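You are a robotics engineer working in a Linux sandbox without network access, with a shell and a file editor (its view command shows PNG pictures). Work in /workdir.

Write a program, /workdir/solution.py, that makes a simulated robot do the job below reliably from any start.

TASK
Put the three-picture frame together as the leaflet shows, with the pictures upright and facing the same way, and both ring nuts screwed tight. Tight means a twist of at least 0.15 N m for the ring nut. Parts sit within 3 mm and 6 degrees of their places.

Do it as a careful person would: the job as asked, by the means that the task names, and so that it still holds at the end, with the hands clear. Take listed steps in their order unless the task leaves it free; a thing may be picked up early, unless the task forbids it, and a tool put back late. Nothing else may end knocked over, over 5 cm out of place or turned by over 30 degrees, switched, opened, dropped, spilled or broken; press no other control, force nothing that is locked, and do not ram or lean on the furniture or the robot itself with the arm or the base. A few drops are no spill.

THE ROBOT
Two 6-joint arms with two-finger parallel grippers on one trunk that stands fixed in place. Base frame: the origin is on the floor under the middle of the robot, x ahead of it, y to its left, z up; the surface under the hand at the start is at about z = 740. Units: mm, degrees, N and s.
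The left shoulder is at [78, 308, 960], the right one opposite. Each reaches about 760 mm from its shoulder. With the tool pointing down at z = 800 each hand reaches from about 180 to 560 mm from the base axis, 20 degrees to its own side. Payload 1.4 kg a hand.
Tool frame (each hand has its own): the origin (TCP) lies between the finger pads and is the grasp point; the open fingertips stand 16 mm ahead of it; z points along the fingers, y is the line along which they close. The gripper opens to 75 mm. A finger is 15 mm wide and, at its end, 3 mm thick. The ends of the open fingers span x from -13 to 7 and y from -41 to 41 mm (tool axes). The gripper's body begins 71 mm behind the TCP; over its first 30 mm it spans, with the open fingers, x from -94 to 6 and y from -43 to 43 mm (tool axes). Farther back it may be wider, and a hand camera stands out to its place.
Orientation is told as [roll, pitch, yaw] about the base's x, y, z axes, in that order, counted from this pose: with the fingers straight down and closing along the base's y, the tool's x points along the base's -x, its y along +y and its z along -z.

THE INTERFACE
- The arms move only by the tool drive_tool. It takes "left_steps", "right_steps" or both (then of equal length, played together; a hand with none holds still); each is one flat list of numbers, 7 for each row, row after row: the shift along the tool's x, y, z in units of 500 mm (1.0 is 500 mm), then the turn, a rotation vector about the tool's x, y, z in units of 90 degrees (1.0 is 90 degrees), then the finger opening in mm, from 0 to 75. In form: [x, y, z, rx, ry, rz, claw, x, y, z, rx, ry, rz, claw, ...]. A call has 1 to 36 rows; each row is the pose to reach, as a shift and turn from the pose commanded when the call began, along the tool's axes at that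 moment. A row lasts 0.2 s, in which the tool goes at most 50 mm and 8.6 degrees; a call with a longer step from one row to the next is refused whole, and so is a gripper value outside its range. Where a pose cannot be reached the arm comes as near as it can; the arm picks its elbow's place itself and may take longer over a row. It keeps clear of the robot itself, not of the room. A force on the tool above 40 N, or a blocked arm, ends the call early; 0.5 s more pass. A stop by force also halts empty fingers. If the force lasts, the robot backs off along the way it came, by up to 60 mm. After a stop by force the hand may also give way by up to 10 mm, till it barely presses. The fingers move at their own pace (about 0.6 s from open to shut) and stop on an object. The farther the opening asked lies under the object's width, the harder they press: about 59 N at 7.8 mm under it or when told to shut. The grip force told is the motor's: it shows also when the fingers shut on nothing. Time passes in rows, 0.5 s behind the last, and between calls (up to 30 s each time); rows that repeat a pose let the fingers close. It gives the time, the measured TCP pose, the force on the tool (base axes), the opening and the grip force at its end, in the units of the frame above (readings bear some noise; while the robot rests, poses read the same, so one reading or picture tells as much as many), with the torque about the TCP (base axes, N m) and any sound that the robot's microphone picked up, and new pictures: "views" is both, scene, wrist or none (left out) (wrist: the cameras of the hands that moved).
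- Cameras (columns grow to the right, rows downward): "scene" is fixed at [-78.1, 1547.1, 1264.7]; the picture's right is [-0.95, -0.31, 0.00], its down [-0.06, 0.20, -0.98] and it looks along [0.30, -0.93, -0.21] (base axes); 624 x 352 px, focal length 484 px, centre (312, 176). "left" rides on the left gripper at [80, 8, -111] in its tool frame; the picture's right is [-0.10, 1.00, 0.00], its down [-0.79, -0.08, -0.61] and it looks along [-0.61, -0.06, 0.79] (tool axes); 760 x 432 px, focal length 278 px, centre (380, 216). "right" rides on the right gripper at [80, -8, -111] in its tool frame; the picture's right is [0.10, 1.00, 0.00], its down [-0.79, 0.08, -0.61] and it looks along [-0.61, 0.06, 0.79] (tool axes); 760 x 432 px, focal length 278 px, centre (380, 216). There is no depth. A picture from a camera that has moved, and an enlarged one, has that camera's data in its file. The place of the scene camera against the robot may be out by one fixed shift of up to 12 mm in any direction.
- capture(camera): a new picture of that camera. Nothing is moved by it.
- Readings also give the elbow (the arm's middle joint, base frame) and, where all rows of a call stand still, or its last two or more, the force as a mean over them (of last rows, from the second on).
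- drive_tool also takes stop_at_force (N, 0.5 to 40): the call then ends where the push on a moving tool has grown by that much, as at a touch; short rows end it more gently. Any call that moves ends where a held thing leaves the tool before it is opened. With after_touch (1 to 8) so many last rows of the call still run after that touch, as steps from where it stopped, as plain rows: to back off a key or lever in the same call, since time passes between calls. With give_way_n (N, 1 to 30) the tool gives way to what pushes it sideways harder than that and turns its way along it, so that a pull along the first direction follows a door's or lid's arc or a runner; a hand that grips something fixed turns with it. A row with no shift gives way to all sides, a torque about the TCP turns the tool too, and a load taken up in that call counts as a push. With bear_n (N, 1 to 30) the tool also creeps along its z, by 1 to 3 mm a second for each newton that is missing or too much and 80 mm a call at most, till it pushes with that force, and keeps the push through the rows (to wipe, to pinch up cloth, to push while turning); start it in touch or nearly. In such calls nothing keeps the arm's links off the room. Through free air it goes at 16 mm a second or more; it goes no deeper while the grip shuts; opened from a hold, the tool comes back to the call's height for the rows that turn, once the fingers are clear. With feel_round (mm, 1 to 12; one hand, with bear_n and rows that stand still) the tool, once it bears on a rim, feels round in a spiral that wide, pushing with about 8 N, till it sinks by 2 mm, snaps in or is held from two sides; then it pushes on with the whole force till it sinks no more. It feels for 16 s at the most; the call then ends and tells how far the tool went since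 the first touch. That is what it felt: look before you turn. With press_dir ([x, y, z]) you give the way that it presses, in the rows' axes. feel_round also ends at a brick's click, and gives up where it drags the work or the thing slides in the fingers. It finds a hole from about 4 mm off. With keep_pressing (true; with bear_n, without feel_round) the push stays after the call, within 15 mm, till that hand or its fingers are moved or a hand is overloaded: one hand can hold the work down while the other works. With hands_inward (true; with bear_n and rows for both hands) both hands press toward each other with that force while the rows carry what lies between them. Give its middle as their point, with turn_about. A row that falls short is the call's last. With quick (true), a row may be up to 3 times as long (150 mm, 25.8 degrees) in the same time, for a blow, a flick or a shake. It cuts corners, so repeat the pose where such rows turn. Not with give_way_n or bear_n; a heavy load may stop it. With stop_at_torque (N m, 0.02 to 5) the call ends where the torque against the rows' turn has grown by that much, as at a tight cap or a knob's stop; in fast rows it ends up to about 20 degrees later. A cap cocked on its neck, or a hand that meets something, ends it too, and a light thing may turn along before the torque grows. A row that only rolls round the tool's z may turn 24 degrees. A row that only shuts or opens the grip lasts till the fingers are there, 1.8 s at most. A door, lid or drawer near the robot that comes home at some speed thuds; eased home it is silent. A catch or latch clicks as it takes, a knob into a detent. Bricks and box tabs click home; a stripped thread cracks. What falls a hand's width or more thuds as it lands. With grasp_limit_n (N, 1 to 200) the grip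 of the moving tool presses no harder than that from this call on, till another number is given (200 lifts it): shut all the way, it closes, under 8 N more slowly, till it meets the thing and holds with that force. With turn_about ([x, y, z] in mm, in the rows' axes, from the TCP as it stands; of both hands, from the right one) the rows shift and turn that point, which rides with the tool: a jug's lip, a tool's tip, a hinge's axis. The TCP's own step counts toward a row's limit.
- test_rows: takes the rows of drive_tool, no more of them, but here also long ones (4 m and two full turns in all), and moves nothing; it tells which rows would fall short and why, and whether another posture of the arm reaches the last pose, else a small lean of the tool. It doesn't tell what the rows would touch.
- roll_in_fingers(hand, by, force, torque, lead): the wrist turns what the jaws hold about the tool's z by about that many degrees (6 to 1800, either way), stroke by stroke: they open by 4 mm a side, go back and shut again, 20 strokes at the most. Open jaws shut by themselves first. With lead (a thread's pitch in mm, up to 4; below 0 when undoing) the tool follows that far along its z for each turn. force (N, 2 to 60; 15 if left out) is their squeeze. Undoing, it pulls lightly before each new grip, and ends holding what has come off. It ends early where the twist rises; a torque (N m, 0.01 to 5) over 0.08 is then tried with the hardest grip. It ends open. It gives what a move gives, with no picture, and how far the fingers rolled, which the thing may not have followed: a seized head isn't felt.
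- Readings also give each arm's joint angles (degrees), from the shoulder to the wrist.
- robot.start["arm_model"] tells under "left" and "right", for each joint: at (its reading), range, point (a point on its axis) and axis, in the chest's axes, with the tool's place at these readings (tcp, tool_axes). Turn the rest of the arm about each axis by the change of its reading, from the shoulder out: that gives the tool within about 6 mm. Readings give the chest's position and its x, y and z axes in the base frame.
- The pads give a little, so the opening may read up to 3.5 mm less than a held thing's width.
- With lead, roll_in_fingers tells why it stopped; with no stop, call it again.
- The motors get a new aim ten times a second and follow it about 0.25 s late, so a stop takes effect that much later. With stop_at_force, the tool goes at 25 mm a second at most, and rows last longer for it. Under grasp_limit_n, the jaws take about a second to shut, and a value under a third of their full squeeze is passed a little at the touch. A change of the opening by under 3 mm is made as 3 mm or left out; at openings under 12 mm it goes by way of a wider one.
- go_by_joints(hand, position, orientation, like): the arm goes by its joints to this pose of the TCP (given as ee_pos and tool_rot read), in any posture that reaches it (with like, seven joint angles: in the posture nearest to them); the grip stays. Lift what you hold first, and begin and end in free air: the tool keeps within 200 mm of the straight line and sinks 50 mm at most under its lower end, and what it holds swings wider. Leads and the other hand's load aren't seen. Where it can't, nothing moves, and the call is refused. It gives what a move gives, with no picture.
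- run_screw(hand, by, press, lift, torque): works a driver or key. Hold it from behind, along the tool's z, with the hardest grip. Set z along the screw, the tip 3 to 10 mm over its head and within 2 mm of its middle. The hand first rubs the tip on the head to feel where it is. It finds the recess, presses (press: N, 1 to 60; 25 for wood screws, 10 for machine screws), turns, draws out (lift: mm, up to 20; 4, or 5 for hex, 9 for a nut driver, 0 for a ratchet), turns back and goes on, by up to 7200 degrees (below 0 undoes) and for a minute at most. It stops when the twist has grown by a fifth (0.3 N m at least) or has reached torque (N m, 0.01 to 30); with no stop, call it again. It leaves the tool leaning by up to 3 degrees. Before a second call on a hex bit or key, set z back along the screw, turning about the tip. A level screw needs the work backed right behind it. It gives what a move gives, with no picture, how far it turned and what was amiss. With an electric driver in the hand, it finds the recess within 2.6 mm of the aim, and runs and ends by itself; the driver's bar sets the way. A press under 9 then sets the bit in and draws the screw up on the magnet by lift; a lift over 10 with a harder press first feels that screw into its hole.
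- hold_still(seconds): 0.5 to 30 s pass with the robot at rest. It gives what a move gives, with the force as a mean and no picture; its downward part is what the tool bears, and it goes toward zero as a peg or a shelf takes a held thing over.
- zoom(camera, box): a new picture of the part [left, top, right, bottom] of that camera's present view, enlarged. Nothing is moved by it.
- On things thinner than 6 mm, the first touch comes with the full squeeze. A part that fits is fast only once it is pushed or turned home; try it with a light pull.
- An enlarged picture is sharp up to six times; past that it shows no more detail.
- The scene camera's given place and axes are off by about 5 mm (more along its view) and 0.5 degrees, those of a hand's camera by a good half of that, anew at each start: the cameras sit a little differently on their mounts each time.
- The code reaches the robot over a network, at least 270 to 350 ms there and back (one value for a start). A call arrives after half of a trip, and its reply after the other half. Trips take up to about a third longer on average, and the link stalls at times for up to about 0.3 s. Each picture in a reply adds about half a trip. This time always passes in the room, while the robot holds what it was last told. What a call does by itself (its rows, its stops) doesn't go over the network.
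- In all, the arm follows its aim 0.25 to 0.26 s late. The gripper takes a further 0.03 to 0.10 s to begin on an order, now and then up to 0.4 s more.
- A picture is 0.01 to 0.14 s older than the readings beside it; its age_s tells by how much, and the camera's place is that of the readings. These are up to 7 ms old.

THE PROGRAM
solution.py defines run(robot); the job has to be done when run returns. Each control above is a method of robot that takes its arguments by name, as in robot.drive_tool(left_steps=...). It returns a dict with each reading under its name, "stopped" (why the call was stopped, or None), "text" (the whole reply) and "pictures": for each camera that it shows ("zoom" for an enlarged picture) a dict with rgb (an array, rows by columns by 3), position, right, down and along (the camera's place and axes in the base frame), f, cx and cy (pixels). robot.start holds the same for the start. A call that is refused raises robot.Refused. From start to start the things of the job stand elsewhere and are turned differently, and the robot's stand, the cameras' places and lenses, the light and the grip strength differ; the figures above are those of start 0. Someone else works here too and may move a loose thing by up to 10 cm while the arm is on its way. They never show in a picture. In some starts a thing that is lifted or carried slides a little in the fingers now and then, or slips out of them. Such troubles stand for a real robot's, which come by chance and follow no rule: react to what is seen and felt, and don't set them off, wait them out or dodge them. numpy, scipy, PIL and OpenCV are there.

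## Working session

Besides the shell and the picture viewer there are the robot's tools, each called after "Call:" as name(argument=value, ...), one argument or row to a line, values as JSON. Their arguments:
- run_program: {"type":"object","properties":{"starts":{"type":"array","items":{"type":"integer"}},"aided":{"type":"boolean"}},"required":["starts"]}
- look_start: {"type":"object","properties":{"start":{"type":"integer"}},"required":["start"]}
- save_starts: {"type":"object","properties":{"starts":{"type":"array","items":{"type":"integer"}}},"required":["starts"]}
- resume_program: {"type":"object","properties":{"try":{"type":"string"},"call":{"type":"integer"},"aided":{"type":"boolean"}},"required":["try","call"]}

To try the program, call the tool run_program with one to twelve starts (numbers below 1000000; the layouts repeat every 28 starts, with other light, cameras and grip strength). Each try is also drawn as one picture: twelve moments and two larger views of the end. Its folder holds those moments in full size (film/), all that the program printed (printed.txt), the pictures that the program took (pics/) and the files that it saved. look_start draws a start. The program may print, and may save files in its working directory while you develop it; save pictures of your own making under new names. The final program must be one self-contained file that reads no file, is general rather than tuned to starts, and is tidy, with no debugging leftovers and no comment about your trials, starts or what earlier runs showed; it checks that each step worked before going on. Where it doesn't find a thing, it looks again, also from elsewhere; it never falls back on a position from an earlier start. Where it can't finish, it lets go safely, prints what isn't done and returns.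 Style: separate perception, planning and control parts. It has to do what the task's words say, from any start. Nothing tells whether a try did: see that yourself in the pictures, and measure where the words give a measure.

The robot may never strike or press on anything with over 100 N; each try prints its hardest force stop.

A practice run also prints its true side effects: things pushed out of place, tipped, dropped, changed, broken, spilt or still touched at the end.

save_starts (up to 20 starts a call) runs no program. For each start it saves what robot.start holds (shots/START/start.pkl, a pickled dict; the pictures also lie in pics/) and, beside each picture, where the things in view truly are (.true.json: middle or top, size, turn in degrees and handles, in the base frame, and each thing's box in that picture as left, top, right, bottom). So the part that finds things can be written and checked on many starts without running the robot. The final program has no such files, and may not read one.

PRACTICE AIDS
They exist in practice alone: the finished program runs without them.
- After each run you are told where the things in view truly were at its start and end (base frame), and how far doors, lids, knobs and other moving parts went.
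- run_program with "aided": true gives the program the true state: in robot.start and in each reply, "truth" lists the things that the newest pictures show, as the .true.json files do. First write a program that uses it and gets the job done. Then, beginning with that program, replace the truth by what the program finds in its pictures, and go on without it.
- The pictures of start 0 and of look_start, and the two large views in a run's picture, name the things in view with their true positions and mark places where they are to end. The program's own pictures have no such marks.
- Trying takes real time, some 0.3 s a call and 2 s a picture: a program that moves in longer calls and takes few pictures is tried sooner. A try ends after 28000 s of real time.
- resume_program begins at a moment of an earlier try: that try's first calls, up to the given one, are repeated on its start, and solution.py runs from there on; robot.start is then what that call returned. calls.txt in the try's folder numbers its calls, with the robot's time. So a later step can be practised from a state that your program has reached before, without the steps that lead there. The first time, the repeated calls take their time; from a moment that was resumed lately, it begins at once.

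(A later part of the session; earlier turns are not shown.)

```bash
cd /workdir && ls && wc -l src/*.py && cat src/p90_job.py
```

```text
blob.sh
dev
dump.py
k0.py
lib0.py
mk.sh
mont.py
nt
pics
runs
shots
solution.py
src
src_030
src_033
src_034
src_035
src_037
src_039
src_046
start0
t.py
view
    35 src/dev_base.py
     2 src/dev_blob.py
    19 src/dev_collect.py
    10 src/dev_full.py
    20 src/dev_ik.py
    18 src/dev_j.py
    10 src/dev_lost.py
    11 src/dev_nut.py
    43 src/dev_post.py
     2 src/dev_posts.py
    16 src/dev_probe.py
     6 src/dev_prof.py
    11 src/dev_resume.py
     8 src/dev_survey.py
    79 src/dev_truth.py
    55 src/off.py
   231 src/p10_geom.py
   263 src/p20_fit.py
   163 src/p30_parts.py
   122 src/p40_spot.py
   226 src/p50_map.py
   228 src/p60_plan.py
    79 src/p61_grips.py
   161 src/p70_ctrl.py
   233 src/p80_skills.py
   157 src/p85_survey.py
   458 src/p90_job.py
     8 src/p99_run.py
  2674 total
# ======================================================================================================================
# The job
# ======================================================================================================================

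PICTURE_PLACES = {"flower": 81.1, "elephant": 0.0, "fish": -81.1}
HOLDER_PLAY = spread(0.35, 0.5, 0.05, 0.03, 0.2, 0.1)
SEATED = {POST: spread(0.25, 0.25, 0.1, 0.1, 0.1, 1.0), HEAD: spread(0.6, 0.6, 0.15, 0.04, 0.3, 0.2)}
TURNING_FORCE = 30
TIGHT_READING = 0.45
# The hand that puts a part in, the part's kind, its place on the foot rail, and the things that are seen with it.
Goal = namedtuple("Goal", "hand kind place others")


class Assembly(Surveyor):
    """The steps of the leaflet."""

    def __init__(self, robot):
        super().__init__(robot)
        self.foot, self.holder, self.goal = None, None, None

    def steps(self):
        """What is to be done, in order. The first nut waits just over the head rail, so that it does not lever the
        rail's other end up."""
        return [("finding the parts", self.take_stock),
                *[(f"post {k + 1}", partial(self.set_post, SOCKETS[socket])) for k, socket in enumerate((1, 0, 2, 3))],
                *[(f"picture {k + 1}", self.set_card) for k in range(3)],
                ("the head rail", self.set_head),
                ("putting on the right ring nut", partial(self.set_nut, -ROD)),
                ("running down the right ring nut", partial(self.screw, -ROD, False)),
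                ("putting on the left ring nut", partial(self.set_nut, ROD)),
                ("tightening the left ring nut", partial(self.screw, ROD, True)),
                ("tightening the right ring nut", partial(self.screw, -ROD, True))]

    def attempt(self, step):
        """Does a step, and starts it again after trouble; tells whether it was done."""
        self.goal = None
        for count in range(7):
            try:
                if not (count and self.recover(keep=count % 2)):
                    step()
                return True
            except (Trouble, ValueError) as trouble:
                print(f"Trouble: {trouble}.")
                note('TROUBLE c%d' % CALLS[0], trouble)
        return False

    def recover(self, keep):
        """Brings the hands clear and the map up to date. With `keep`, what is still in the fingers stays there.
        Tells whether the part has turned out to be in its place."""
        thing = self.held()
        if thing and (thing.carrier.opening < SHUT or self.goal and self.off_goal(thing)[0] < 4):
            self.world.remove(thing)
            thing = None
        for hand in sorted(self.hands, key=lambda hand: len(self.planner.load(hand))):
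            if not thing or thing.carrier is not hand:
                self.arms[hand].set_jaws(np.clip(hand.opening + 15, 40, WIDEST) if self.arms[hand].jaws < 20 else self.arms[hand].jaws, grasp_limit_n=200)
            self.arms[hand].centre /= 2
            self.world.jolted(hand)
            self.draw_clear(hand)
        if thing:
            self.park(self.other(thing.carrier))
        if thing and (keep or self.caught(thing)):
            self.check_hold(thing)
            return False
        if thing:
            self.put_away(thing)
        for hand in self.hands:
            self.park(hand)
            self.world.distrust(hand)
        if self.goal and self.goal.kind in self.missing() and self.settled():
            return True
        if self.foot:
            self.survey()
        return False

    def put_away(self, thing):
        """Puts a held thing down on a free spot, or else where it was taken."""
        rest = LYING if thing.kind is NUT and tilt_of(self.home) > 45 else np.eye(4)
        spots = self.spots(thing, rest) if thing.kind in (POST, NUT) else []
        self.put_down(thing, self.planner.easiest(thing, self.move.grip, [self.home, *spots], 0), self.move.grip.opening)

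    def leave(self):
        """Lets go of everything and takes the hands out of the way."""
        for _ in range(2):
            try:
                thing = self.held()
                for hand in self.hands:
                    if self.arms[hand].jaws < 20 and not (thing and thing.carrier is hand):
                        self.arms[hand].set_jaws(60)
                    self.draw_clear(hand)
                if thing and self.caught(thing):
                    self.let_go(thing, self.move.grip.opening)
                elif thing:
                    self.put_away(thing)
                for hand in self.hands:
                    self.park(hand)
                return
            except Trouble as trouble:
                print(f"Trouble: {trouble}.")

    def part(self, kind):
        """The loose things of a kind; only the one in the fingers if there is one."""
        things = self.loose(kind)
        if not things:
            raise Trouble(f"no {kind.name} is to be seen")
        return [thing for thing in things if thing.carrier] or things

    def at(self, kind, y):
        """The part of a kind that sits in the frame at this y; None if there is none."""
        return next((thing for thing in self.every(kind) if thing.carrier is self.foot and abs(thing.place[1, 3] - y) < 15), None)

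    def take_stock(self):
        for hand in self.hands:
            self.park(hand)
            self.calibrate(hand)
        self.survey()
        if not self.every(FOOT):
            raise Trouble("the foot rail is not to be seen")
        foot = self.every(FOOT)[0]
        for hand in self.hands:
            for slant in (0.7, 0.1):
                side = SENSE[hand.side]
                self.go(hand, self.planner.viewpoint(hand, foot.pose[:3, 3] - (0, 60 * side, 0), 260, (0.5, slant * side, -1)))
                self.eyes[hand].fit(self.eyes[hand].shoot(), foot)
            self.park(hand)
        self.foot, self.holder = foot, self.every(HOLDER)[0]
        self.world.hand_over(self.holder, None)
        self.world.put(foot, np.eye(4), HOLDER_PLAY, self.holder)
        report(self)

    def spots(self, thing, rest=np.eye(4)):
        """Free places, near the holder and in the trays, where a thing may be put down to take it anew."""
        places = [self.foot.pose @ shift(x, y, TABLE - RAIL_TOP) for x, y in ((-105, -70), (-105, 0), (-105, 70), (110, 0))]
        places += [tray.pose @ shift(x, y, 5) for tray in self.every(TRAY) if tray.pose[1, 3] > 0 for x, y in ((20, 5), (110, 5))]
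        along, step = (range(-140, 141, 35), 180) if thing.kind is HEAD else ((0,), 45)
        free = self.planner.clearance(stack(places), lattice(0, along, 36, 32), [thing]) > 0
        spots = [place @ turn(2, yaw) @ rest for place in stack(places)[free] for yaw in range(0, 360, step)]
        return [spot for spot in spots if self.planner.clearance(spot[None], thing.kind.balls, [thing])[0] > 1]

    def bumped(self, hand):
        """After a touch on the frame, which has some play in its holder."""
        self.world.jolted(hand)
        self.world.put(self.foot, np.eye(4), HOLDER_PLAY, self.holder)

    def watch(self, thing, place, frames, others, sights=()):
        """Sets up two views of the place on the frame where a held thing is to go in: the holding hand's and one
        across it, or else the free hand's along two sights. Returns a function that looks from them."""
        hand, watcher = thing.carrier, self.other(thing.carrier)
        self.goal = Goal(hand, thing.kind, place, others)
        frames = [apply(self.foot.pose, corners_of(box)) for box in frames]
        point, lookouts = np.mean(frames, (0, 1)), [] if sights else [Lookout(hand, None)]
        across = unit(np.cross(point - hand.camera[:3, 3], EZ))
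        for wanted in sights or [np.array([across, -across]) - 0.4 * EZ]:
            for room in (18, 45):
                with suppress(Trouble):
                    joints = self.planner.viewpoint(watcher, frames, 270 if sights else 230, wanted, room)
                    self.go(watcher, joints)
                    lookouts.append(Lookout(watcher, joints))
                    note('  view', unit(point - hand.camera[:3, 3]), point - watcher.camera[:3, 3], 'q', hand.joints)
                    break
            shot = self.eyes[watcher].shoot()
            for body in others:
                self.eyes[watcher].fit(shot, body)
        shot = self.eyes[hand].shoot()
        for body in others:
            self.eyes[hand].fit(shot, body)
        return partial(self.check_hold, thing, *others, lookouts=lookouts, frames=frames)

    def off_goal(self, thing):
        """How many mm and degrees a part is from the place that it is being put in."""
        miss = offset(self.foot.pose @ self.goal.place, thing.pose)
        return np.linalg.norm(miss[:3]), np.abs(miss[3:]).max()

    def settled(self, *sights):
        """Looks for the part at the place that it was to go in, from one side after another; it is left on the map if
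        it is there. A sight of None is the view from where the hand is."""
        hand, kind, place, others = self.goal
        doubt = spread(0.2, 0.2, 1, 2, 2, 10) if kind is NUT else spread(0.8, 0.8, 2.5, 0.7, 0.7, 3)
        thing, found = self.world.add(kind, place, doubt, self.foot), False
        try:
            for wanted in (*sights, (1, 0.5, -0.7), (1, -0.5, -0.7), (1, 0, -0.3)):
                if wanted:
                    self.park(self.other(hand))
                    self.go(hand, self.planner.viewpoint(hand, apply(self.foot.pose @ place, kind.middle), 240, wanted, 35))
                    self.eyes[hand].fit(self.eyes[hand].shoot(), self.foot)
                self.world.put(thing, place, doubt, self.foot)
                found = self.look(hand, thing, *others) and all(np.less(self.off_goal(thing), (3, 90 if kind is NUT else 4)))
                note('SETTLED', kind.name, found, offset(place, thing.place), truth_of(NAMES[kind.name], apply(thing.pose, kind.middle)))
                if found:
                    break
        finally:
            if not found:
                self.world.remove(thing)
            elif kind in SEATED:
                self.world.put(thing, place, SEATED[kind], self.foot)
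        return found

    def release(self, thing, opening):
        """Lets go of a part, and checks that it has settled in its place."""
        self.let_go(thing, opening)
        self.world.remove(thing)
        if not self.settled(None):
            raise Trouble(f"the {thing.kind.name} has not settled in its place")

    def set_post(self, y):
        """Tips a post so that a corner dips into the socket, slides that into the socket's corner, and rights it."""
        foot, outer = self.foot, abs(y) > 100
        grips = post_grips(outer)
        hovering = stack([np.eye(4), shift(z=20) @ turn(1, -6), shift(z=20) @ turn(1, 6)])
        seats = [foot.pose @ shift(0, y, -SOCKET_DEPTH) @ hovering @ turn(2, yaw) for yaw in (0, 180)]
        loose = self.part(POST)
        costs = [self.planner.next_move(post, grips, seats, (), self.shunned).cost for post in loose]
        post = loose[np.argmin(np.minimum(costs, 2) + [np.linalg.norm(post.pose[:3, 3] - seats[0][0, :3, 3]) / 1000 for post in loose])]
        if tilt_of(post.pose) > 45:
            rest = LYING_POSTS[round(abs(post.pose[2, 1]))]
            move = self.fetch(post, lying_post_grips(), self.spots(post), self.spots(post, rest))
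            self.put_down(post, move.place, move.grip.opening)
        move = self.fetch(post, grips, seats, self.spots(post))
        hand, facing = move.hand, turn(2, 0 if (inv(foot.pose) @ move.place)[0, 0] > 0 else 180)
        seat = shift(0, y, -SOCKET_DEPTH) @ facing
        side = -np.sign(y) if outer else SENSE[hand.side]
        corner = np.array([10, 9 * side, 0])

        def tipped(dx, dy, height, tilt=6):
            return shift(dx, y + side * dy, height) @ pose(corner) @ turn(1, tilt) @ turn(0, -side * tilt) @ pose(-corner) @ facing

        def press(*stroke):
            self.lower(post, foot, [tipped(*step) for step in stroke], apply(facing, corner))
            note('    corner', stroke[-1], corner_at(), offset(foot.pose @ seat, post.pose)[3:], np.array(LOG[-1]['F']))

        def corner_at():
            return (apply(inv(foot.pose) @ post.pose @ facing, corner) - corner - (0, y, 0)) * (1, side, 1)

        self.carry(post, foot.pose @ shift(z=28) @ tipped(-3, -3, 0))
        look = self.watch(post, seat, [((-12, y - 25, -10), (12, y + 25, 75))], [foot])
        for _ in range(5):
            self.peck(post, foot, tipped(-3, -3, 0), apply(facing, [corner]), look, (1.3, 1.3), 4)
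            push = np.full(2, 2.0)
            for _ in range(3):
                press((*push, corner_at()[2] - 2.5))
                if corner_at()[2] < -3.5 or corner_at()[:2].max() > 3.5 or corner_at()[:2].min() > -0.3:
                    break
                push += 3 * (corner_at()[:2] < -0.3)
            if corner_at()[:2].max() < 3.5:
                press((*push, -8, 3))
                press((*push / 2, -12, 0), (0, 0, -13, 0))
            self.bumped(hand)
            look()
            note('  seen', offset(foot.pose @ seat, post.pose))
            if offset(foot.pose @ seat, post.pose)[2] < 3.5:
                break
            self.arms[hand].glide(shift(z=22) @ hand.pose, pace=8, learn=0)
        else:
            raise Trouble("the post does not go into its socket")
        self.release(post, 29 if outer and move.grip.width < 19 else move.grip.opening)

    def sway(self, post):
        """Posts stand loosely in their sockets; one that is touched may lean."""
        upright = next(shift(0, y, -SOCKET_DEPTH) for y in SOCKETS if self.at(POST, y) is post)
        self.world.put(post, upright @ turn(2, 0 if post.place[0, 0] > 0 else 180), spread(0.25, 0.25, 0.1, 2.5, 2.5, 1.0), self.foot)

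    def set_card(self):
        """Leads the nearest picture into the grooves where the leaflet has it, and lets it slide home."""
        card = min(self.part(CARD), key=lambda card: card.pose[0, 3])
        wanting = [name for name, y in PICTURE_PLACES.items() if not self.at(CARD, y)]
        y = PICTURE_PLACES[min(wanting, key=lambda name: abs(wrap(card.hue - ART_HUES[name])))]
        foot, top, posts = self.foot, POST_HEIGHT - SOCKET_DEPTH, [self.at(POST, s) for s in SOCKETS if abs(s - y) < 45]
        move = self.fetch(card, card_grips(), [foot.pose @ shift(0, y, np.array([top - 22, top + 12]))])
        corners = np.array([(0, -35, 0), (0, 35, 0)], float)

        def in_grooves(depth):
            for post in posts:
                self.sway(post)
            look()
            gaps = []
            for post in posts:
                edge = apply(inv(post.pose) @ card.pose, [(0, 35 * np.sign(post.place[1, 3] - y), z) for z in (0, 70)])
                gaps.append(edge[0] + (edge[1] - edge[0]) * (POST_HEIGHT - edge[0, 2]) / (edge[1, 2] - edge[0, 2]))
                gaps[-1][2] = edge[0, 2] - POST_HEIGHT
            note('  grooves', *gaps, *[offset(foot.pose, p.pose @ turn(2, 0 if p.place[0, 0] > 0 else 180))[3:5] for p in posts])
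            return np.all(np.abs(gaps)[:, :2] < (2.5, 8.2)) and np.max(np.array(gaps)[:, 2]) < -depth

        self.carry(card, foot.pose @ shift(0, y, top + 24))
        look = self.watch(card, shift(y=y), [((-10, y - 50, top - 30), (10, y + 50, top + 70))], [foot, *posts])
        for tries in range(8):
            look()
            a, b = (apply(inv(foot.pose) @ post.pose, (0, 0, POST_HEIGHT)) for post in posts)
            mouth = shift(*(a + b)[:2] / 2, top) @ turn(2, np.degrees(np.arctan2(a[0] - b[0], b[1] - a[1])))
            note('  mouth', a, b)
            self.peck(card, foot, mouth, corners, look, (0.5, 0.4), 4.5, tries)
            if in_grooves(1.0):
                self.lower(card, foot, [shift(0, y, top - 19)])
                if in_grooves(8.0):
                    break
            self.lower(card, foot, [shift(0, y, top + 20)], pace=8)
        else:
            raise Trouble("the picture does not go into the grooves")
        note('card in', offset(foot.pose @ shift(0, y, 0), card.pose))
        for post in posts:
            self.sway(post)
        self.release(card, move.grip.opening)

    def set_head(self):
        foot, head = self.foot, self.part(HEAD)[0]
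        move = self.fetch(head, head_grips(), [foot.pose @ shift(z=np.array([70, 120])) @ turn(2, yaw) for yaw in (0, 180)], self.spots(head))
        hand, facing = move.hand, turn(2, 0 if (inv(foot.pose) @ move.place)[0, 0] > 0 else 180)
        side, holes = -SENSE[hand.side], np.array([(0, -ROD, 0), (0, ROD, 0)])

        def heights():
            self.bumped(hand)
            look()
            note('  ends', *(apply(inv(foot.pose) @ head.pose @ facing, holes) - holes))
            return apply(inv(foot.pose) @ head.pose, holes)[:, 2]

        self.carry(head, foot.pose @ shift(z=ROD_TOP + 25) @ facing)
        self.check_hold(head)
        look = self.watch(head, shift(z=HEAD_SEAT) @ facing, [((-17, y - 25, 0), (17, y + 25, 125)) for y in (-125, 125)],
                          [foot], [(1, 0.7 * side, -0.5), (-0.35, side, -0.6)])
        self.world.loosen(head, spread(0, 12, 0, 0, 0, 0))
        look()
        for tries in range(8):
            self.peck(head, foot, shift(z=ROD_TOP) @ facing, holes, look, (0.9, 0.7), 9, tries)
            top = heights().max()
            if top < ROD_TOP - 1.7:
                break
            self.lower(head, foot, [shift(z=ROD_TOP + 20) @ facing], pace=8)
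        else:
            raise Trouble("the head rail does not go onto the rods")
        for level, stroke in ((89, (92, 82)), (HEAD_SEAT + 1.7, (82, 65))):
            for dx, dy in ((0, 0), (-2, 0), (2, 0), (0, 3), (0, -3), (-2, 3), (-2, -3), (2, 3), (2, -3)):
                if top > level:
                    self.lower(head, foot, [shift(dx, dy, z) @ facing for z in stroke])
                    top = heights().max()
            if top > level:
                raise Trouble("the head rail does not go down onto the posts")
        self.release(head, move.grip.opening)

    def set_nut(self, y):
        """Slips a nut over the tip of a rod, as far as the thread, where it stays by itself."""
        foot, top = self.foot, shift(0, y, ROD_TOP)
        goals = [foot.pose @ top @ shift(z=np.array([-5, 12])) @ turn(2, yaw) for yaw in range(0, 360, 20)]
        nut = min(self.part(NUT), key=lambda nut: nut.pose[0, 3])
        if nut.carrier is None:
            nut = self.inspect(nut)
        lying = tilt_of(nut.pose) > 45
        grips, spots = (lying_nut_grips(), self.spots(nut, LYING)) if lying else (standing_nut_grips(), self.spots(nut))
        if lying and nut.carrier is None and self.planner.next_move(nut, grips, goals, spots, self.shunned).cost > 2.2:
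            self.drag(nut, grips)
            nut = self.inspect(nut)
        move = self.fetch(nut, grips, goals, spots)
        hand, mouth = move.hand, top @ turn(2, yaw_of(inv(foot.pose) @ move.place))

        def sunk():
            self.bumped(hand)
            look()
            note('  nut at', offset(foot.pose @ mouth, nut.pose))
            miss = (inv(foot.pose @ top) @ nut.pose)[:3, 3]
            return np.hypot(*miss[:2]), -miss[2]

        self.carry(nut, foot.pose @ shift(z=25) @ mouth)
        perch = shift(z=THREAD_START - ROD_TOP) @ mouth
        look = self.watch(nut, perch, [((-12, y - 18, 55), (12, y + 18, 140))], [foot, *self.every(HEAD)])
        for tries in range(8):
            rate = self.peck(nut, foot, mouth, np.zeros((1, 3)), look, (0.6, 0.6), 5, tries)
            aside, depth = sunk()
            # If the thread has caught the nut after all, a short lift shows it; a long one would take the frame along.
            for push, enough in ((3.5, 3.8), (6, 3.8), (9, 3.0), (-6, 3.0), (12, 3.0)):
                if 0.4 < depth < enough and aside < 1 + 0.6 * depth:
                    self.arms[hand].dip(push * rate)
                    aside, depth = sunk()
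            if aside < 3.5 and depth > 3.0:
                break
            self.lower(nut, foot, [shift(z=16) @ mouth])
        else:
            raise Trouble("the ring nut does not go onto the rod")
        self.release(nut, move.grip.opening)

    def best_swing(self, nut):
        """The hand, the grip and the yaws, clockwise, of the longest easy stroke about a nut's axis."""
        axis, yaws, options = pose(nut.pose[:3, 3]), np.arange(270.0, -271, -5), []
        for hand, lean in itertools.product(self.hands, (10, 15, 20, 25, 30, 35)):
            tools = shift(z=np.array([3.0, -8]))[:, None] @ axis @ turn(2, yaws) @ turning_grip(0, lean).tool
            easy = yaws[strain(hand.joints_for(tools)).max(0) < 0.4]
            for run in np.split(easy, np.flatnonzero(np.diff(easy) < -5) + 1):
                options.append((min(len(run) * 5, 185) - 2.5 * lean, hand, turning_grip(0, lean), run[max(0, len(run) - 37) // 2:][:37]))
        return max(options, key=lambda option: option[0])[1:]

    def screw(self, y, tighten):
        """Runs a nut down stroke by stroke, till it is just over the head rail or, with `tighten`, till it is tight."""
        foot, nut = self.foot, self.at(NUT, y)
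        hand, grip, yaws = self.best_swing(nut)
        arm, eye = self.arms[hand], self.eyes[hand]
        note('swing', hand.side, yaws[0], yaws[-1], 180 - tilt_of(grip.tool))

        def tools(yaws):
            return foot.pose @ shift(0, y, nut.place[2, 3]) @ turn(2, yaws) @ grip.tool

        def swing(yaws, learn=0.0):
            return arm.follow(hand.joints_for(tools(yaws)), learn)[hand.side + "_moment"][2]

        def look(turned=0.0):
            shot = eye.shoot(apply(foot.pose, lattice((-12, 12), (y - 20, y + 20), (70, 130))))
            for body in (foot, *self.every(HEAD)):
                eye.fit(shot, body)
            place, supports = shift(0, y, nut.place[2, 3] + turned * THREAD_PITCH / 360) @ turn(2, yaw_of(nut.place) + turned), {}
            for slip, give in itertools.product((0, 45, -45, 90), (0.4, 2.0)):
                if max(supports.values(), default=0) < 0.7:
                    self.world.put(nut, place @ turn(2, slip), spread(0.25, 0.25, give, 0.7, 0.7, 18), foot)
                    fit = eye.trial(shot, nut)
                    supports[slip, give] = fit.support * fit.found
            slip, give = max(supports, key=supports.get)
            self.world.put(nut, place @ turn(2, slip), spread(0.25, 0.25, give, 0.7, 0.7, 18), foot)
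            if not eye.fit(shot, nut).found:
                raise Trouble("the ring nut is not seen on its rod")
            note('  nut z %.2f' % nut.place[2, 3], 'slip %.0f' % yaw_of(inv(place) @ nut.place), len(supports), truth_of('ring nut', nut.pose[:3, 3]), truth_of('head rail', nut.pose[:3, 3]))
            return wrap(yaw_of(inv(place) @ nut.place), 180)

        def stroke(free):
            """Turns the nut through the first `free` yaws, and to tighten it on by small steps.
            Returns the number of yaws gone through and the highest twist read."""
            done, twist = 1, 0.0
            arm.set_jaws(0, grasp_limit_n=200 if tighten and free < len(yaws) else TURNING_FORCE)
            while done < (len(yaws) if tighten else free) and twist < TIGHT_READING and hand.opening > 12:
                try:
                    twist = max(twist, swing(yaws[done:max(free, done + 2)]))
                    done = min(max(free, done + 2), len(yaws))
                    note('    twist', yaws[done - 1], twist, hand.opening)
                except Trouble:
                    done = max(np.abs(hand.joints_for(tools(yaws), loosely=True) - hand.joints).max(1).argmin(), done) + 1
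            arm.set_jaws(grip.opening)
            self.bumped(hand)
            return done, twist

        self.park(self.other(hand))
        arm.set_jaws(grip.opening, 1)
        middle = len(yaws) // 2
        self.go(hand, hand.joints_for(tools(yaws[middle]) @ shift(z=-45)))
        for back in (15, 0):
            look()
            arm.glide(tools(yaws[middle]) @ shift(z=-back), learn=0.7)
        swing(yaws[middle::-1], 0.4)
        look()
        done = 1
        for _ in range(45):
            free = np.count_nonzero(yaws >= yaws[0] - (nut.place[2, 3] - HEAD_TOP - 0.8) / THREAD_PITCH * 360)
            if free < 8 and not tighten:
                break
            if done > 1:
                swing(yaws[done - 1::-1], 0.4)
            done, twist = stroke(free)
            slip = look(yaws[done - 1] - yaws[0])
            if nut.place[2, 3] < HEAD_TOP + 1.5 and (twist >= TIGHT_READING or twist >= 0.75 * TIGHT_READING and abs(slip) > 25):
                break
        else:
            raise Trouble("the ring nut does not run down its rod")
        swing(np.linspace(yaws[done - 1], yaws[middle], abs(done - 1 - middle) + 1))
        arm.glide(tools(yaws[middle]) @ shift(z=-45), pace=10, learn=0)
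        arm.set_jaws(grip.opening, 1, grasp_limit_n=200)
```

```bash
cd /workdir && cat src/p60_plan.py
```

```text
# ======================================================================================================================
# Planning: clearance, routes and viewpoints
# ======================================================================================================================

class Trouble(Exception):
    """A step cannot go on as planned."""


# The tool's pose on a thing, the thing's width there, the opening to come with, and how awkward the grip is. Only a
# `final` grip can bring the thing to its goal. The fingers go `sink` mm lower than told, and may touch the kinds `brush`.
Grip = namedtuple("Grip", "tool width opening cost sink final brush", defaults=[0.0, True, ()])
Move = namedtuple("Move", "cost hand grip place final")

TRUNK = np.array([((-300, -440, 0), (160, 440, 880)), ((-300, -380, 0), (115, 380, 1100))], float)
# By the number of the link: boxes that enclose an arm, and balls that stand for its forearm and its wrist's motors.
ARM_BOXES = {1: np.array([((-45, -45, -45), (45, 45, 309))], float), 2: np.array([((-45, -45, -45), (290, 45, 105))], float),
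             3: np.array([((-40, -38, -112), (108, 38, -36))], float),
             6: np.array([((-94, -62, -260), (110, 62, -50)), ((-60, -50, -50), (8, 50, 16))], float)}
ARM_BALLS = {2: np.array([(x, 0, 55, 45) for x in (60, 130, 190, 245)], float), 3: np.array([(73, 0, -74, 46)], float)}


def box_distance(points, boxes):
    """How far points lie outside the nearest box; below zero inside one."""
    flat = np.ascontiguousarray(points.reshape(-1, 3).T)[:, None]
    beyond = np.maximum(boxes[:, 0].T[..., None] - flat, flat - boxes[:, 1].T[..., None])
    return (np.linalg.norm(np.maximum(beyond, 0), axis=0) + np.minimum(beyond.max(0), 0)).min(0).reshape(points.shape[:-1])


def strain(q):
    """How near a posture is to a straight elbow or to the end of a joint's range; infinite where there is none."""
    room = np.minimum(q - JOINT_RANGES[0], JOINT_RANGES[1] - q) / (15, 15, 45, 15, 15, 12)
    return np.nan_to_num(np.square(np.maximum(1 - room, 0)).sum(-1), nan=np.inf)


def joint_path(side, corners, length=32.0, degrees=6.0):
    """Joint angles, row by row, along straight joint-space legs; the tool starts and stops softly."""
    fine = np.concatenate([np.linspace(a, b, 40)[bool(k):] for k, (a, b) in enumerate(zip(corners, corners[1:]))])
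    steps = offset(tool_at(side, fine[:-1]), tool_at(side, fine[1:]))
    rows = np.r_[0, np.cumsum(np.maximum(np.linalg.norm(steps[:, :3], axis=1) / length, np.linalg.norm(steps[:, 3:], axis=1) / degrees))]
    pace = np.ones(int(rows[-1]) + 3)
    pace[[0, -1]], pace[[1, -2]] = 0.3, 0.7
    marks = np.cumsum(pace) / pace.sum() * rows[-1]
    return np.stack([np.interp(marks, rows, column) for column in fine.T], 1)


LOSTW = [2]
class Planner:
    """Finds poses and routes that are within reach and clear of everything on the map."""
    DETOUR = 0.45

    def __init__(self, world):
        self.world = world

    def clearance(self, T, balls, but=()):
        """For each pose, the gap between balls that ride on it and the table and the things. What a hand holds
        is about to move, and counts as larger."""
        points = np.ascontiguousarray(apply(T, balls[:, :3]).reshape(-1, 3).T)
        gap, radii = points[2] - TABLE + FLOOR_GIVE, np.resize(balls[:, 3], points.shape[1])
        for thing in self.world.things:
            if thing not in but:
                back, kind = inv(thing.pose), thing.kind
                local = back[:3, :3] @ points + back[:3, 3:]
                near = (np.abs(local - kind.middle[:, None]) - kind.half[:, None]).max(0) < radii + 65
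                if near.any():
                    gap[near] = np.minimum(gap[near], box_distance(local[:, near].T, kind.bounds) - 25 * isinstance(thing.carrier, Hand))
        return (gap - radii).reshape(*T.shape[:-2], -1).min(-1)

    def arm_clearance(self, hand, q, but=()):
        poses = hand.links(q)
        return np.min([self.clearance(poses[..., k, :, :], balls, but) for k, balls in ARM_BALLS.items()], 0)

    def load(self, hand):
        return [thing for thing in self.world.things if thing.carrier is hand]

    def bulk(self, hand):
        """The balls of a hand and of what it carries."""
        loads = [np.c_[apply(thing.place, thing.kind.balls[:, :3]), thing.kind.balls[:, 3]] for thing in self.load(hand)]
        return np.concatenate([gripper_balls(hand.opening)] + loads)

    def room(self, hand, q):
        """For each posture, the gap between the things and an arm with what it carries."""
        return np.minimum(self.clearance(hand.tool_at(q), self.bulk(hand), self.load(hand)), self.arm_clearance(hand, q, self.load(hand)))

    def elbow_room(self, hand, q):
        """The same for the gap to the rest of the robot."""
        poses, balls = hand.links(q), {6: self.bulk(hand)[::3], **ARM_BALLS}
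        points = np.concatenate([apply(poses[:, k], some[:, :3]) for k, some in balls.items()], 1)
        other = next(other for other in self.world.hands.values() if other is not hand)
        theirs = other.links(other.joints)
        gaps = [box_distance(apply(inv(theirs[k]), points), boxes) for k, boxes in ARM_BOXES.items()] + [box_distance(points, TRUNK)]
        gaps[-1][:, len(balls[6]):] = np.inf
        return (np.min(gaps, 0) - np.concatenate(list(balls.values()))[:, 3]).min(1)

    def raised(self, hand, q, height):
        """Postures that take the tool straight up, and draw it in toward the shoulder where it has to be."""
        T = tool_at(hand.side, q)
        inward = unit((shoulder(hand.side) - T[:3, 3]) * (1, 1, 0))
        for drawn in (0, 0.3, 0.6, 1.0):
            way = joints_for(hand.side, pose(np.outer(np.linspace(0, height, 1 + height // 25), drawn * inward + EZ)) @ T)
            if np.isfinite(way).all():
                return [q, *way[1:]]
        return [q]

    def route(self, hand, goal):
        """Joint angles that lead to the posture `goal`, over the things if the straight way is not clear."""
        if not np.isfinite(goal).all():
            raise Trouble(f"the {hand.side} arm cannot reach")
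        start, options = hand.joints, []
        ends = np.minimum(self.room(hand, np.array([start, goal])), 20)
        apart = min(self.elbow_room(hand, start[None])[0] - 2, 15)
        for first, last in sorted(itertools.product((0, 50, 100, 150), repeat=2), key=sum):
            corners = self.raised(hand, start, first) + self.raised(hand, goal, last)[::-1]
            probe = joint_path(hand.side, corners, 8.0, 3.0)
            poses = hand.tool_at(probe)
            aside = [np.linalg.norm(poses[:, :2, 3] - poses[k, :2, 3], axis=1) + np.abs(probe - probe[k])[:, 4:].max(1) for k in (0, -1)]
            wanted = np.minimum(np.minimum(ends[0] + 0.3 * aside[0], ends[1] + 0.3 * aside[1]) - 2, 20) - 20 * (aside[0] < 5)
            short = max((wanted - self.room(hand, probe)).max(), (apart - self.elbow_room(hand, probe[::3])).max())
            if short <= 0:
                return joint_path(hand.side, corners)
            options.append((short, corners))
        short, corners = min(options, key=lambda option: option[0])
        note('ROUTE short', short)
        if short > 10:
            raise Trouble(f"the {hand.side} arm has no clear way")
        return joint_path(hand.side, corners)

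    def viewpoint(self, hand, points, distance, wanted, room=25.0, unlike=None):
        """A posture in which the camera sees some points past the fingers, looking along `wanted` if it can, and
        well away from the direction `unlike`."""
        points = np.reshape(points, (-1, 3))
        middle, ray = points.mean(0), unit(np.array([-0.36, 0, 1]))
        azimuth = np.degrees(np.arctan2(*(middle - shoulder(hand.side))[1::-1]))
        swing, lean, roll, far = lattice(range(-90, 91, 30), range(-10, 71, 10), range(-90, 91, 30), (1.0, 1.25, 1.6)).T
        R = turn(2, azimuth + swing) @ turn(1, -lean) @ turn(2, roll) @ FINGERS_DOWN
        poses = pose(middle) @ R @ pose(-hand.mount[:3, 3] - np.outer(distance * far, ray))
        q, seen = hand.joints_for(poses), apply(inv(poses @ hand.mount), points)
        lost = hidden(seen.reshape(-1, 3), [(inv(hand.mount), gripper_boxes(hand.opening), 2.0)]).reshape(len(poses), -1)
        lost |= (np.abs(seen[..., :2]) > seen[..., 2:] * (1.3, 0.73)).any(-1)
        cost = 0.5 * strain(q) + np.abs(q - hand.joints).max(1) / 150 + 2 * (far - 1) + LOSTW[0] * lost.mean(1)
        sights = R[:, :3, :3] @ ray
        cost += 3 * (1 - (sights @ unit(np.atleast_2d(wanted)).T).max(1))
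        if unlike is not None:
            cost += 30 * np.maximum(sights @ unit(unlike) - 0.9, 0)
        screens = [(hand.camera @ place, boxes, grow) for place, boxes, grow in self.world.blockers(hand, hand)]
        order = np.argsort(cost)[:np.isfinite(cost).sum()]
        for some in (order[k:k + 60] for k in range(0, len(order), 60)):
            for k in some[(self.room(hand, q[some]) > room) & (self.elbow_room(hand, q[some]) > 40)]:
                back = inv(poses[k] @ hand.mount)
                sight = apply(back, [middle])
                if not hidden(sight - 30 * unit(sight), [(back @ T, boxes, grow) for T, boxes, grow in screens])[0]:
                    return q[k]
        raise Trouble(f"the {hand.side} camera cannot be brought there")

    def effort(self, hand, places, grips, but=(), gap=3.0):
        """How awkward each grip is on a thing at these places (the first is where it is taken or let go), with the
        hand's way in and way up; infinite where it is impossible."""
        tools = stack([places])[None] @ stack([grip.tool for grip in grips])[:, None]
        ways = np.concatenate([tools[:, :1] @ shift(z=-45), tools, shift(z=25) @ tools[:, -1:]], 1)
        q = hand.joints_for(ways)
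        strains = strain(q)
        cost = strains.mean(1) + 3 * strains[:, 1:-1].max(1)
        sorts = [(grip.opening, grip.width, grip.brush) for grip in grips]
        for sort in {sort for sort, value in zip(sorts, cost) if np.isfinite(value)}:
            some = np.isfinite(cost) & [other == sort for other in sorts]
            wide, narrow = gripper_balls(sort[0]), gripper_balls(sort[1] + 6)
            ignored = [*but, *(thing for thing in self.world.things if thing.kind in sort[2])]
            room = np.c_[self.clearance(ways[some, :2], wide, ignored), self.clearance(ways[some, 1:], narrow, ignored),
                         self.arm_clearance(hand, q[some], but) - 8,
                         (box_distance(apply(ways[some], wide[:, :3]), TRUNK) - wide[:, 3]).min(-1) - 12].min(1)
            cost[some] += np.where(room < gap, np.inf, 0.2 * np.exp((gap - np.maximum(room, gap)) / 5))
        return cost

    def next_move(self, thing, grips, goals, spots=(), shunned=()):
        """The first move on the easiest way to one of the goals, by way of spots on the table where that is needed:
        the cost of the whole way, the hand, the grip, and where to put the thing. Tool poses near the shunned
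        ones have failed before."""
        hands = list(self.world.hands.values())
        own = [thing] + [rider for rider in self.world.things if rider.carrier is thing]

        def efforts(places, but):
            return np.array([[self.effort(hand, place, grips, but) for hand in hands] for place in places])

        def prices(place):
            tools = place @ stack([grip.tool for grip in grips])
            return np.array([grip.cost for grip in grips]) + sum(0.5 * np.exp(-np.square(offset(tool, tools) / 20).sum(1)) for tool in shunned)

        here = efforts([thing.pose], [thing])[0] + prices(thing.pose)
        keep = [k for k, grip in enumerate(grips) if grip.final or k in np.argsort(here.min(0))[:12]]
        grips, here = [grips[k] for k in keep], here[:, keep]
        barred = np.array([0 if grip.final else np.inf for grip in grips])
        places, there, rest = list(goals), efforts(goals, own) + barred, np.zeros(len(goals))
        if (here + there).min() > self.DETOUR and len(spots):
            places, there = places + list(spots), np.concatenate([there, efforts(spots, own)])
            rest = np.r_[rest, np.full(len(spots), np.inf)]
            retake = there[len(goals):] + np.array([prices(spot) for spot in spots])[:, None] + barred + self.DETOUR
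            for _ in range(3):
                rest[len(goals):] = (retake + (there + rest[:, None, None]).min(0)).min((1, 2))
        total = here + there + rest[:, None, None]
        place, hand, grip = np.unravel_index(total.argmin(), total.shape)
        return Move(total.min(), hands[hand], grips[grip], stack([places[place]])[0], place < len(goals))

    def best_drag(self, nut, grips, length=55.0):
        """The hand, the hook and the level way that leave a lying nut, trailing by its ring, easiest to grip."""
        hands, hooks, options = list(self.world.hands.values()), ring_hooks(), []
        rest = pose(apply(LYING, RING) * (-1, -1, 0)) @ LYING
        ground, outline = nut.pose @ inv(rest), ring_of(ring_of(circle(12, 16), 4), 0)
        for heading in range(0, 360, 30):
            way = length * turn(2, heading)[:3, 0]
            path = pose(np.outer(np.linspace(0, 1, 20), way))
            trailing = pose(ground[:3, 3] + 0.9 * way) @ turn(2, heading) @ rest
            after = min((self.effort(hand, trailing, grips, [nut]) + [grip.cost for grip in grips]).min() for hand in hands)
            rubbing = np.mean(self.clearance(path @ ground, outline, [nut]) < 0)
            for hand in hands:
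                costs = self.effort(hand, path[::6] @ nut.pose, hooks, [nut], 1.0) + [hook.cost for hook in hooks]
                options.append((costs.min() + min(after, 3) + 5 * rubbing, hand, hooks[costs.argmin()], way))
                note('   drag', heading, hand.side, costs.min(), after, rubbing, 180 - tilt_of(nut.pose @ hooks[costs.argmin()].tool))
        cost, hand, hook, way = min(options, key=lambda option: option[0])
        if not np.isfinite(cost):
            raise Trouble("the ring nut is out of reach")
        return hand, hook, way

    def easiest(self, thing, grip, places, costs):
        """The easiest of some places, which have their own costs, for a thing as it has come to lie in the fingers."""
        grip = grip._replace(tool=inv(thing.place))
        efforts = [self.effort(thing.carrier, place, [grip], [thing], 1.0)[0] for place in places]
        return stack([places[np.argmin(np.minimum(efforts, 3) + costs)]])[0]
```

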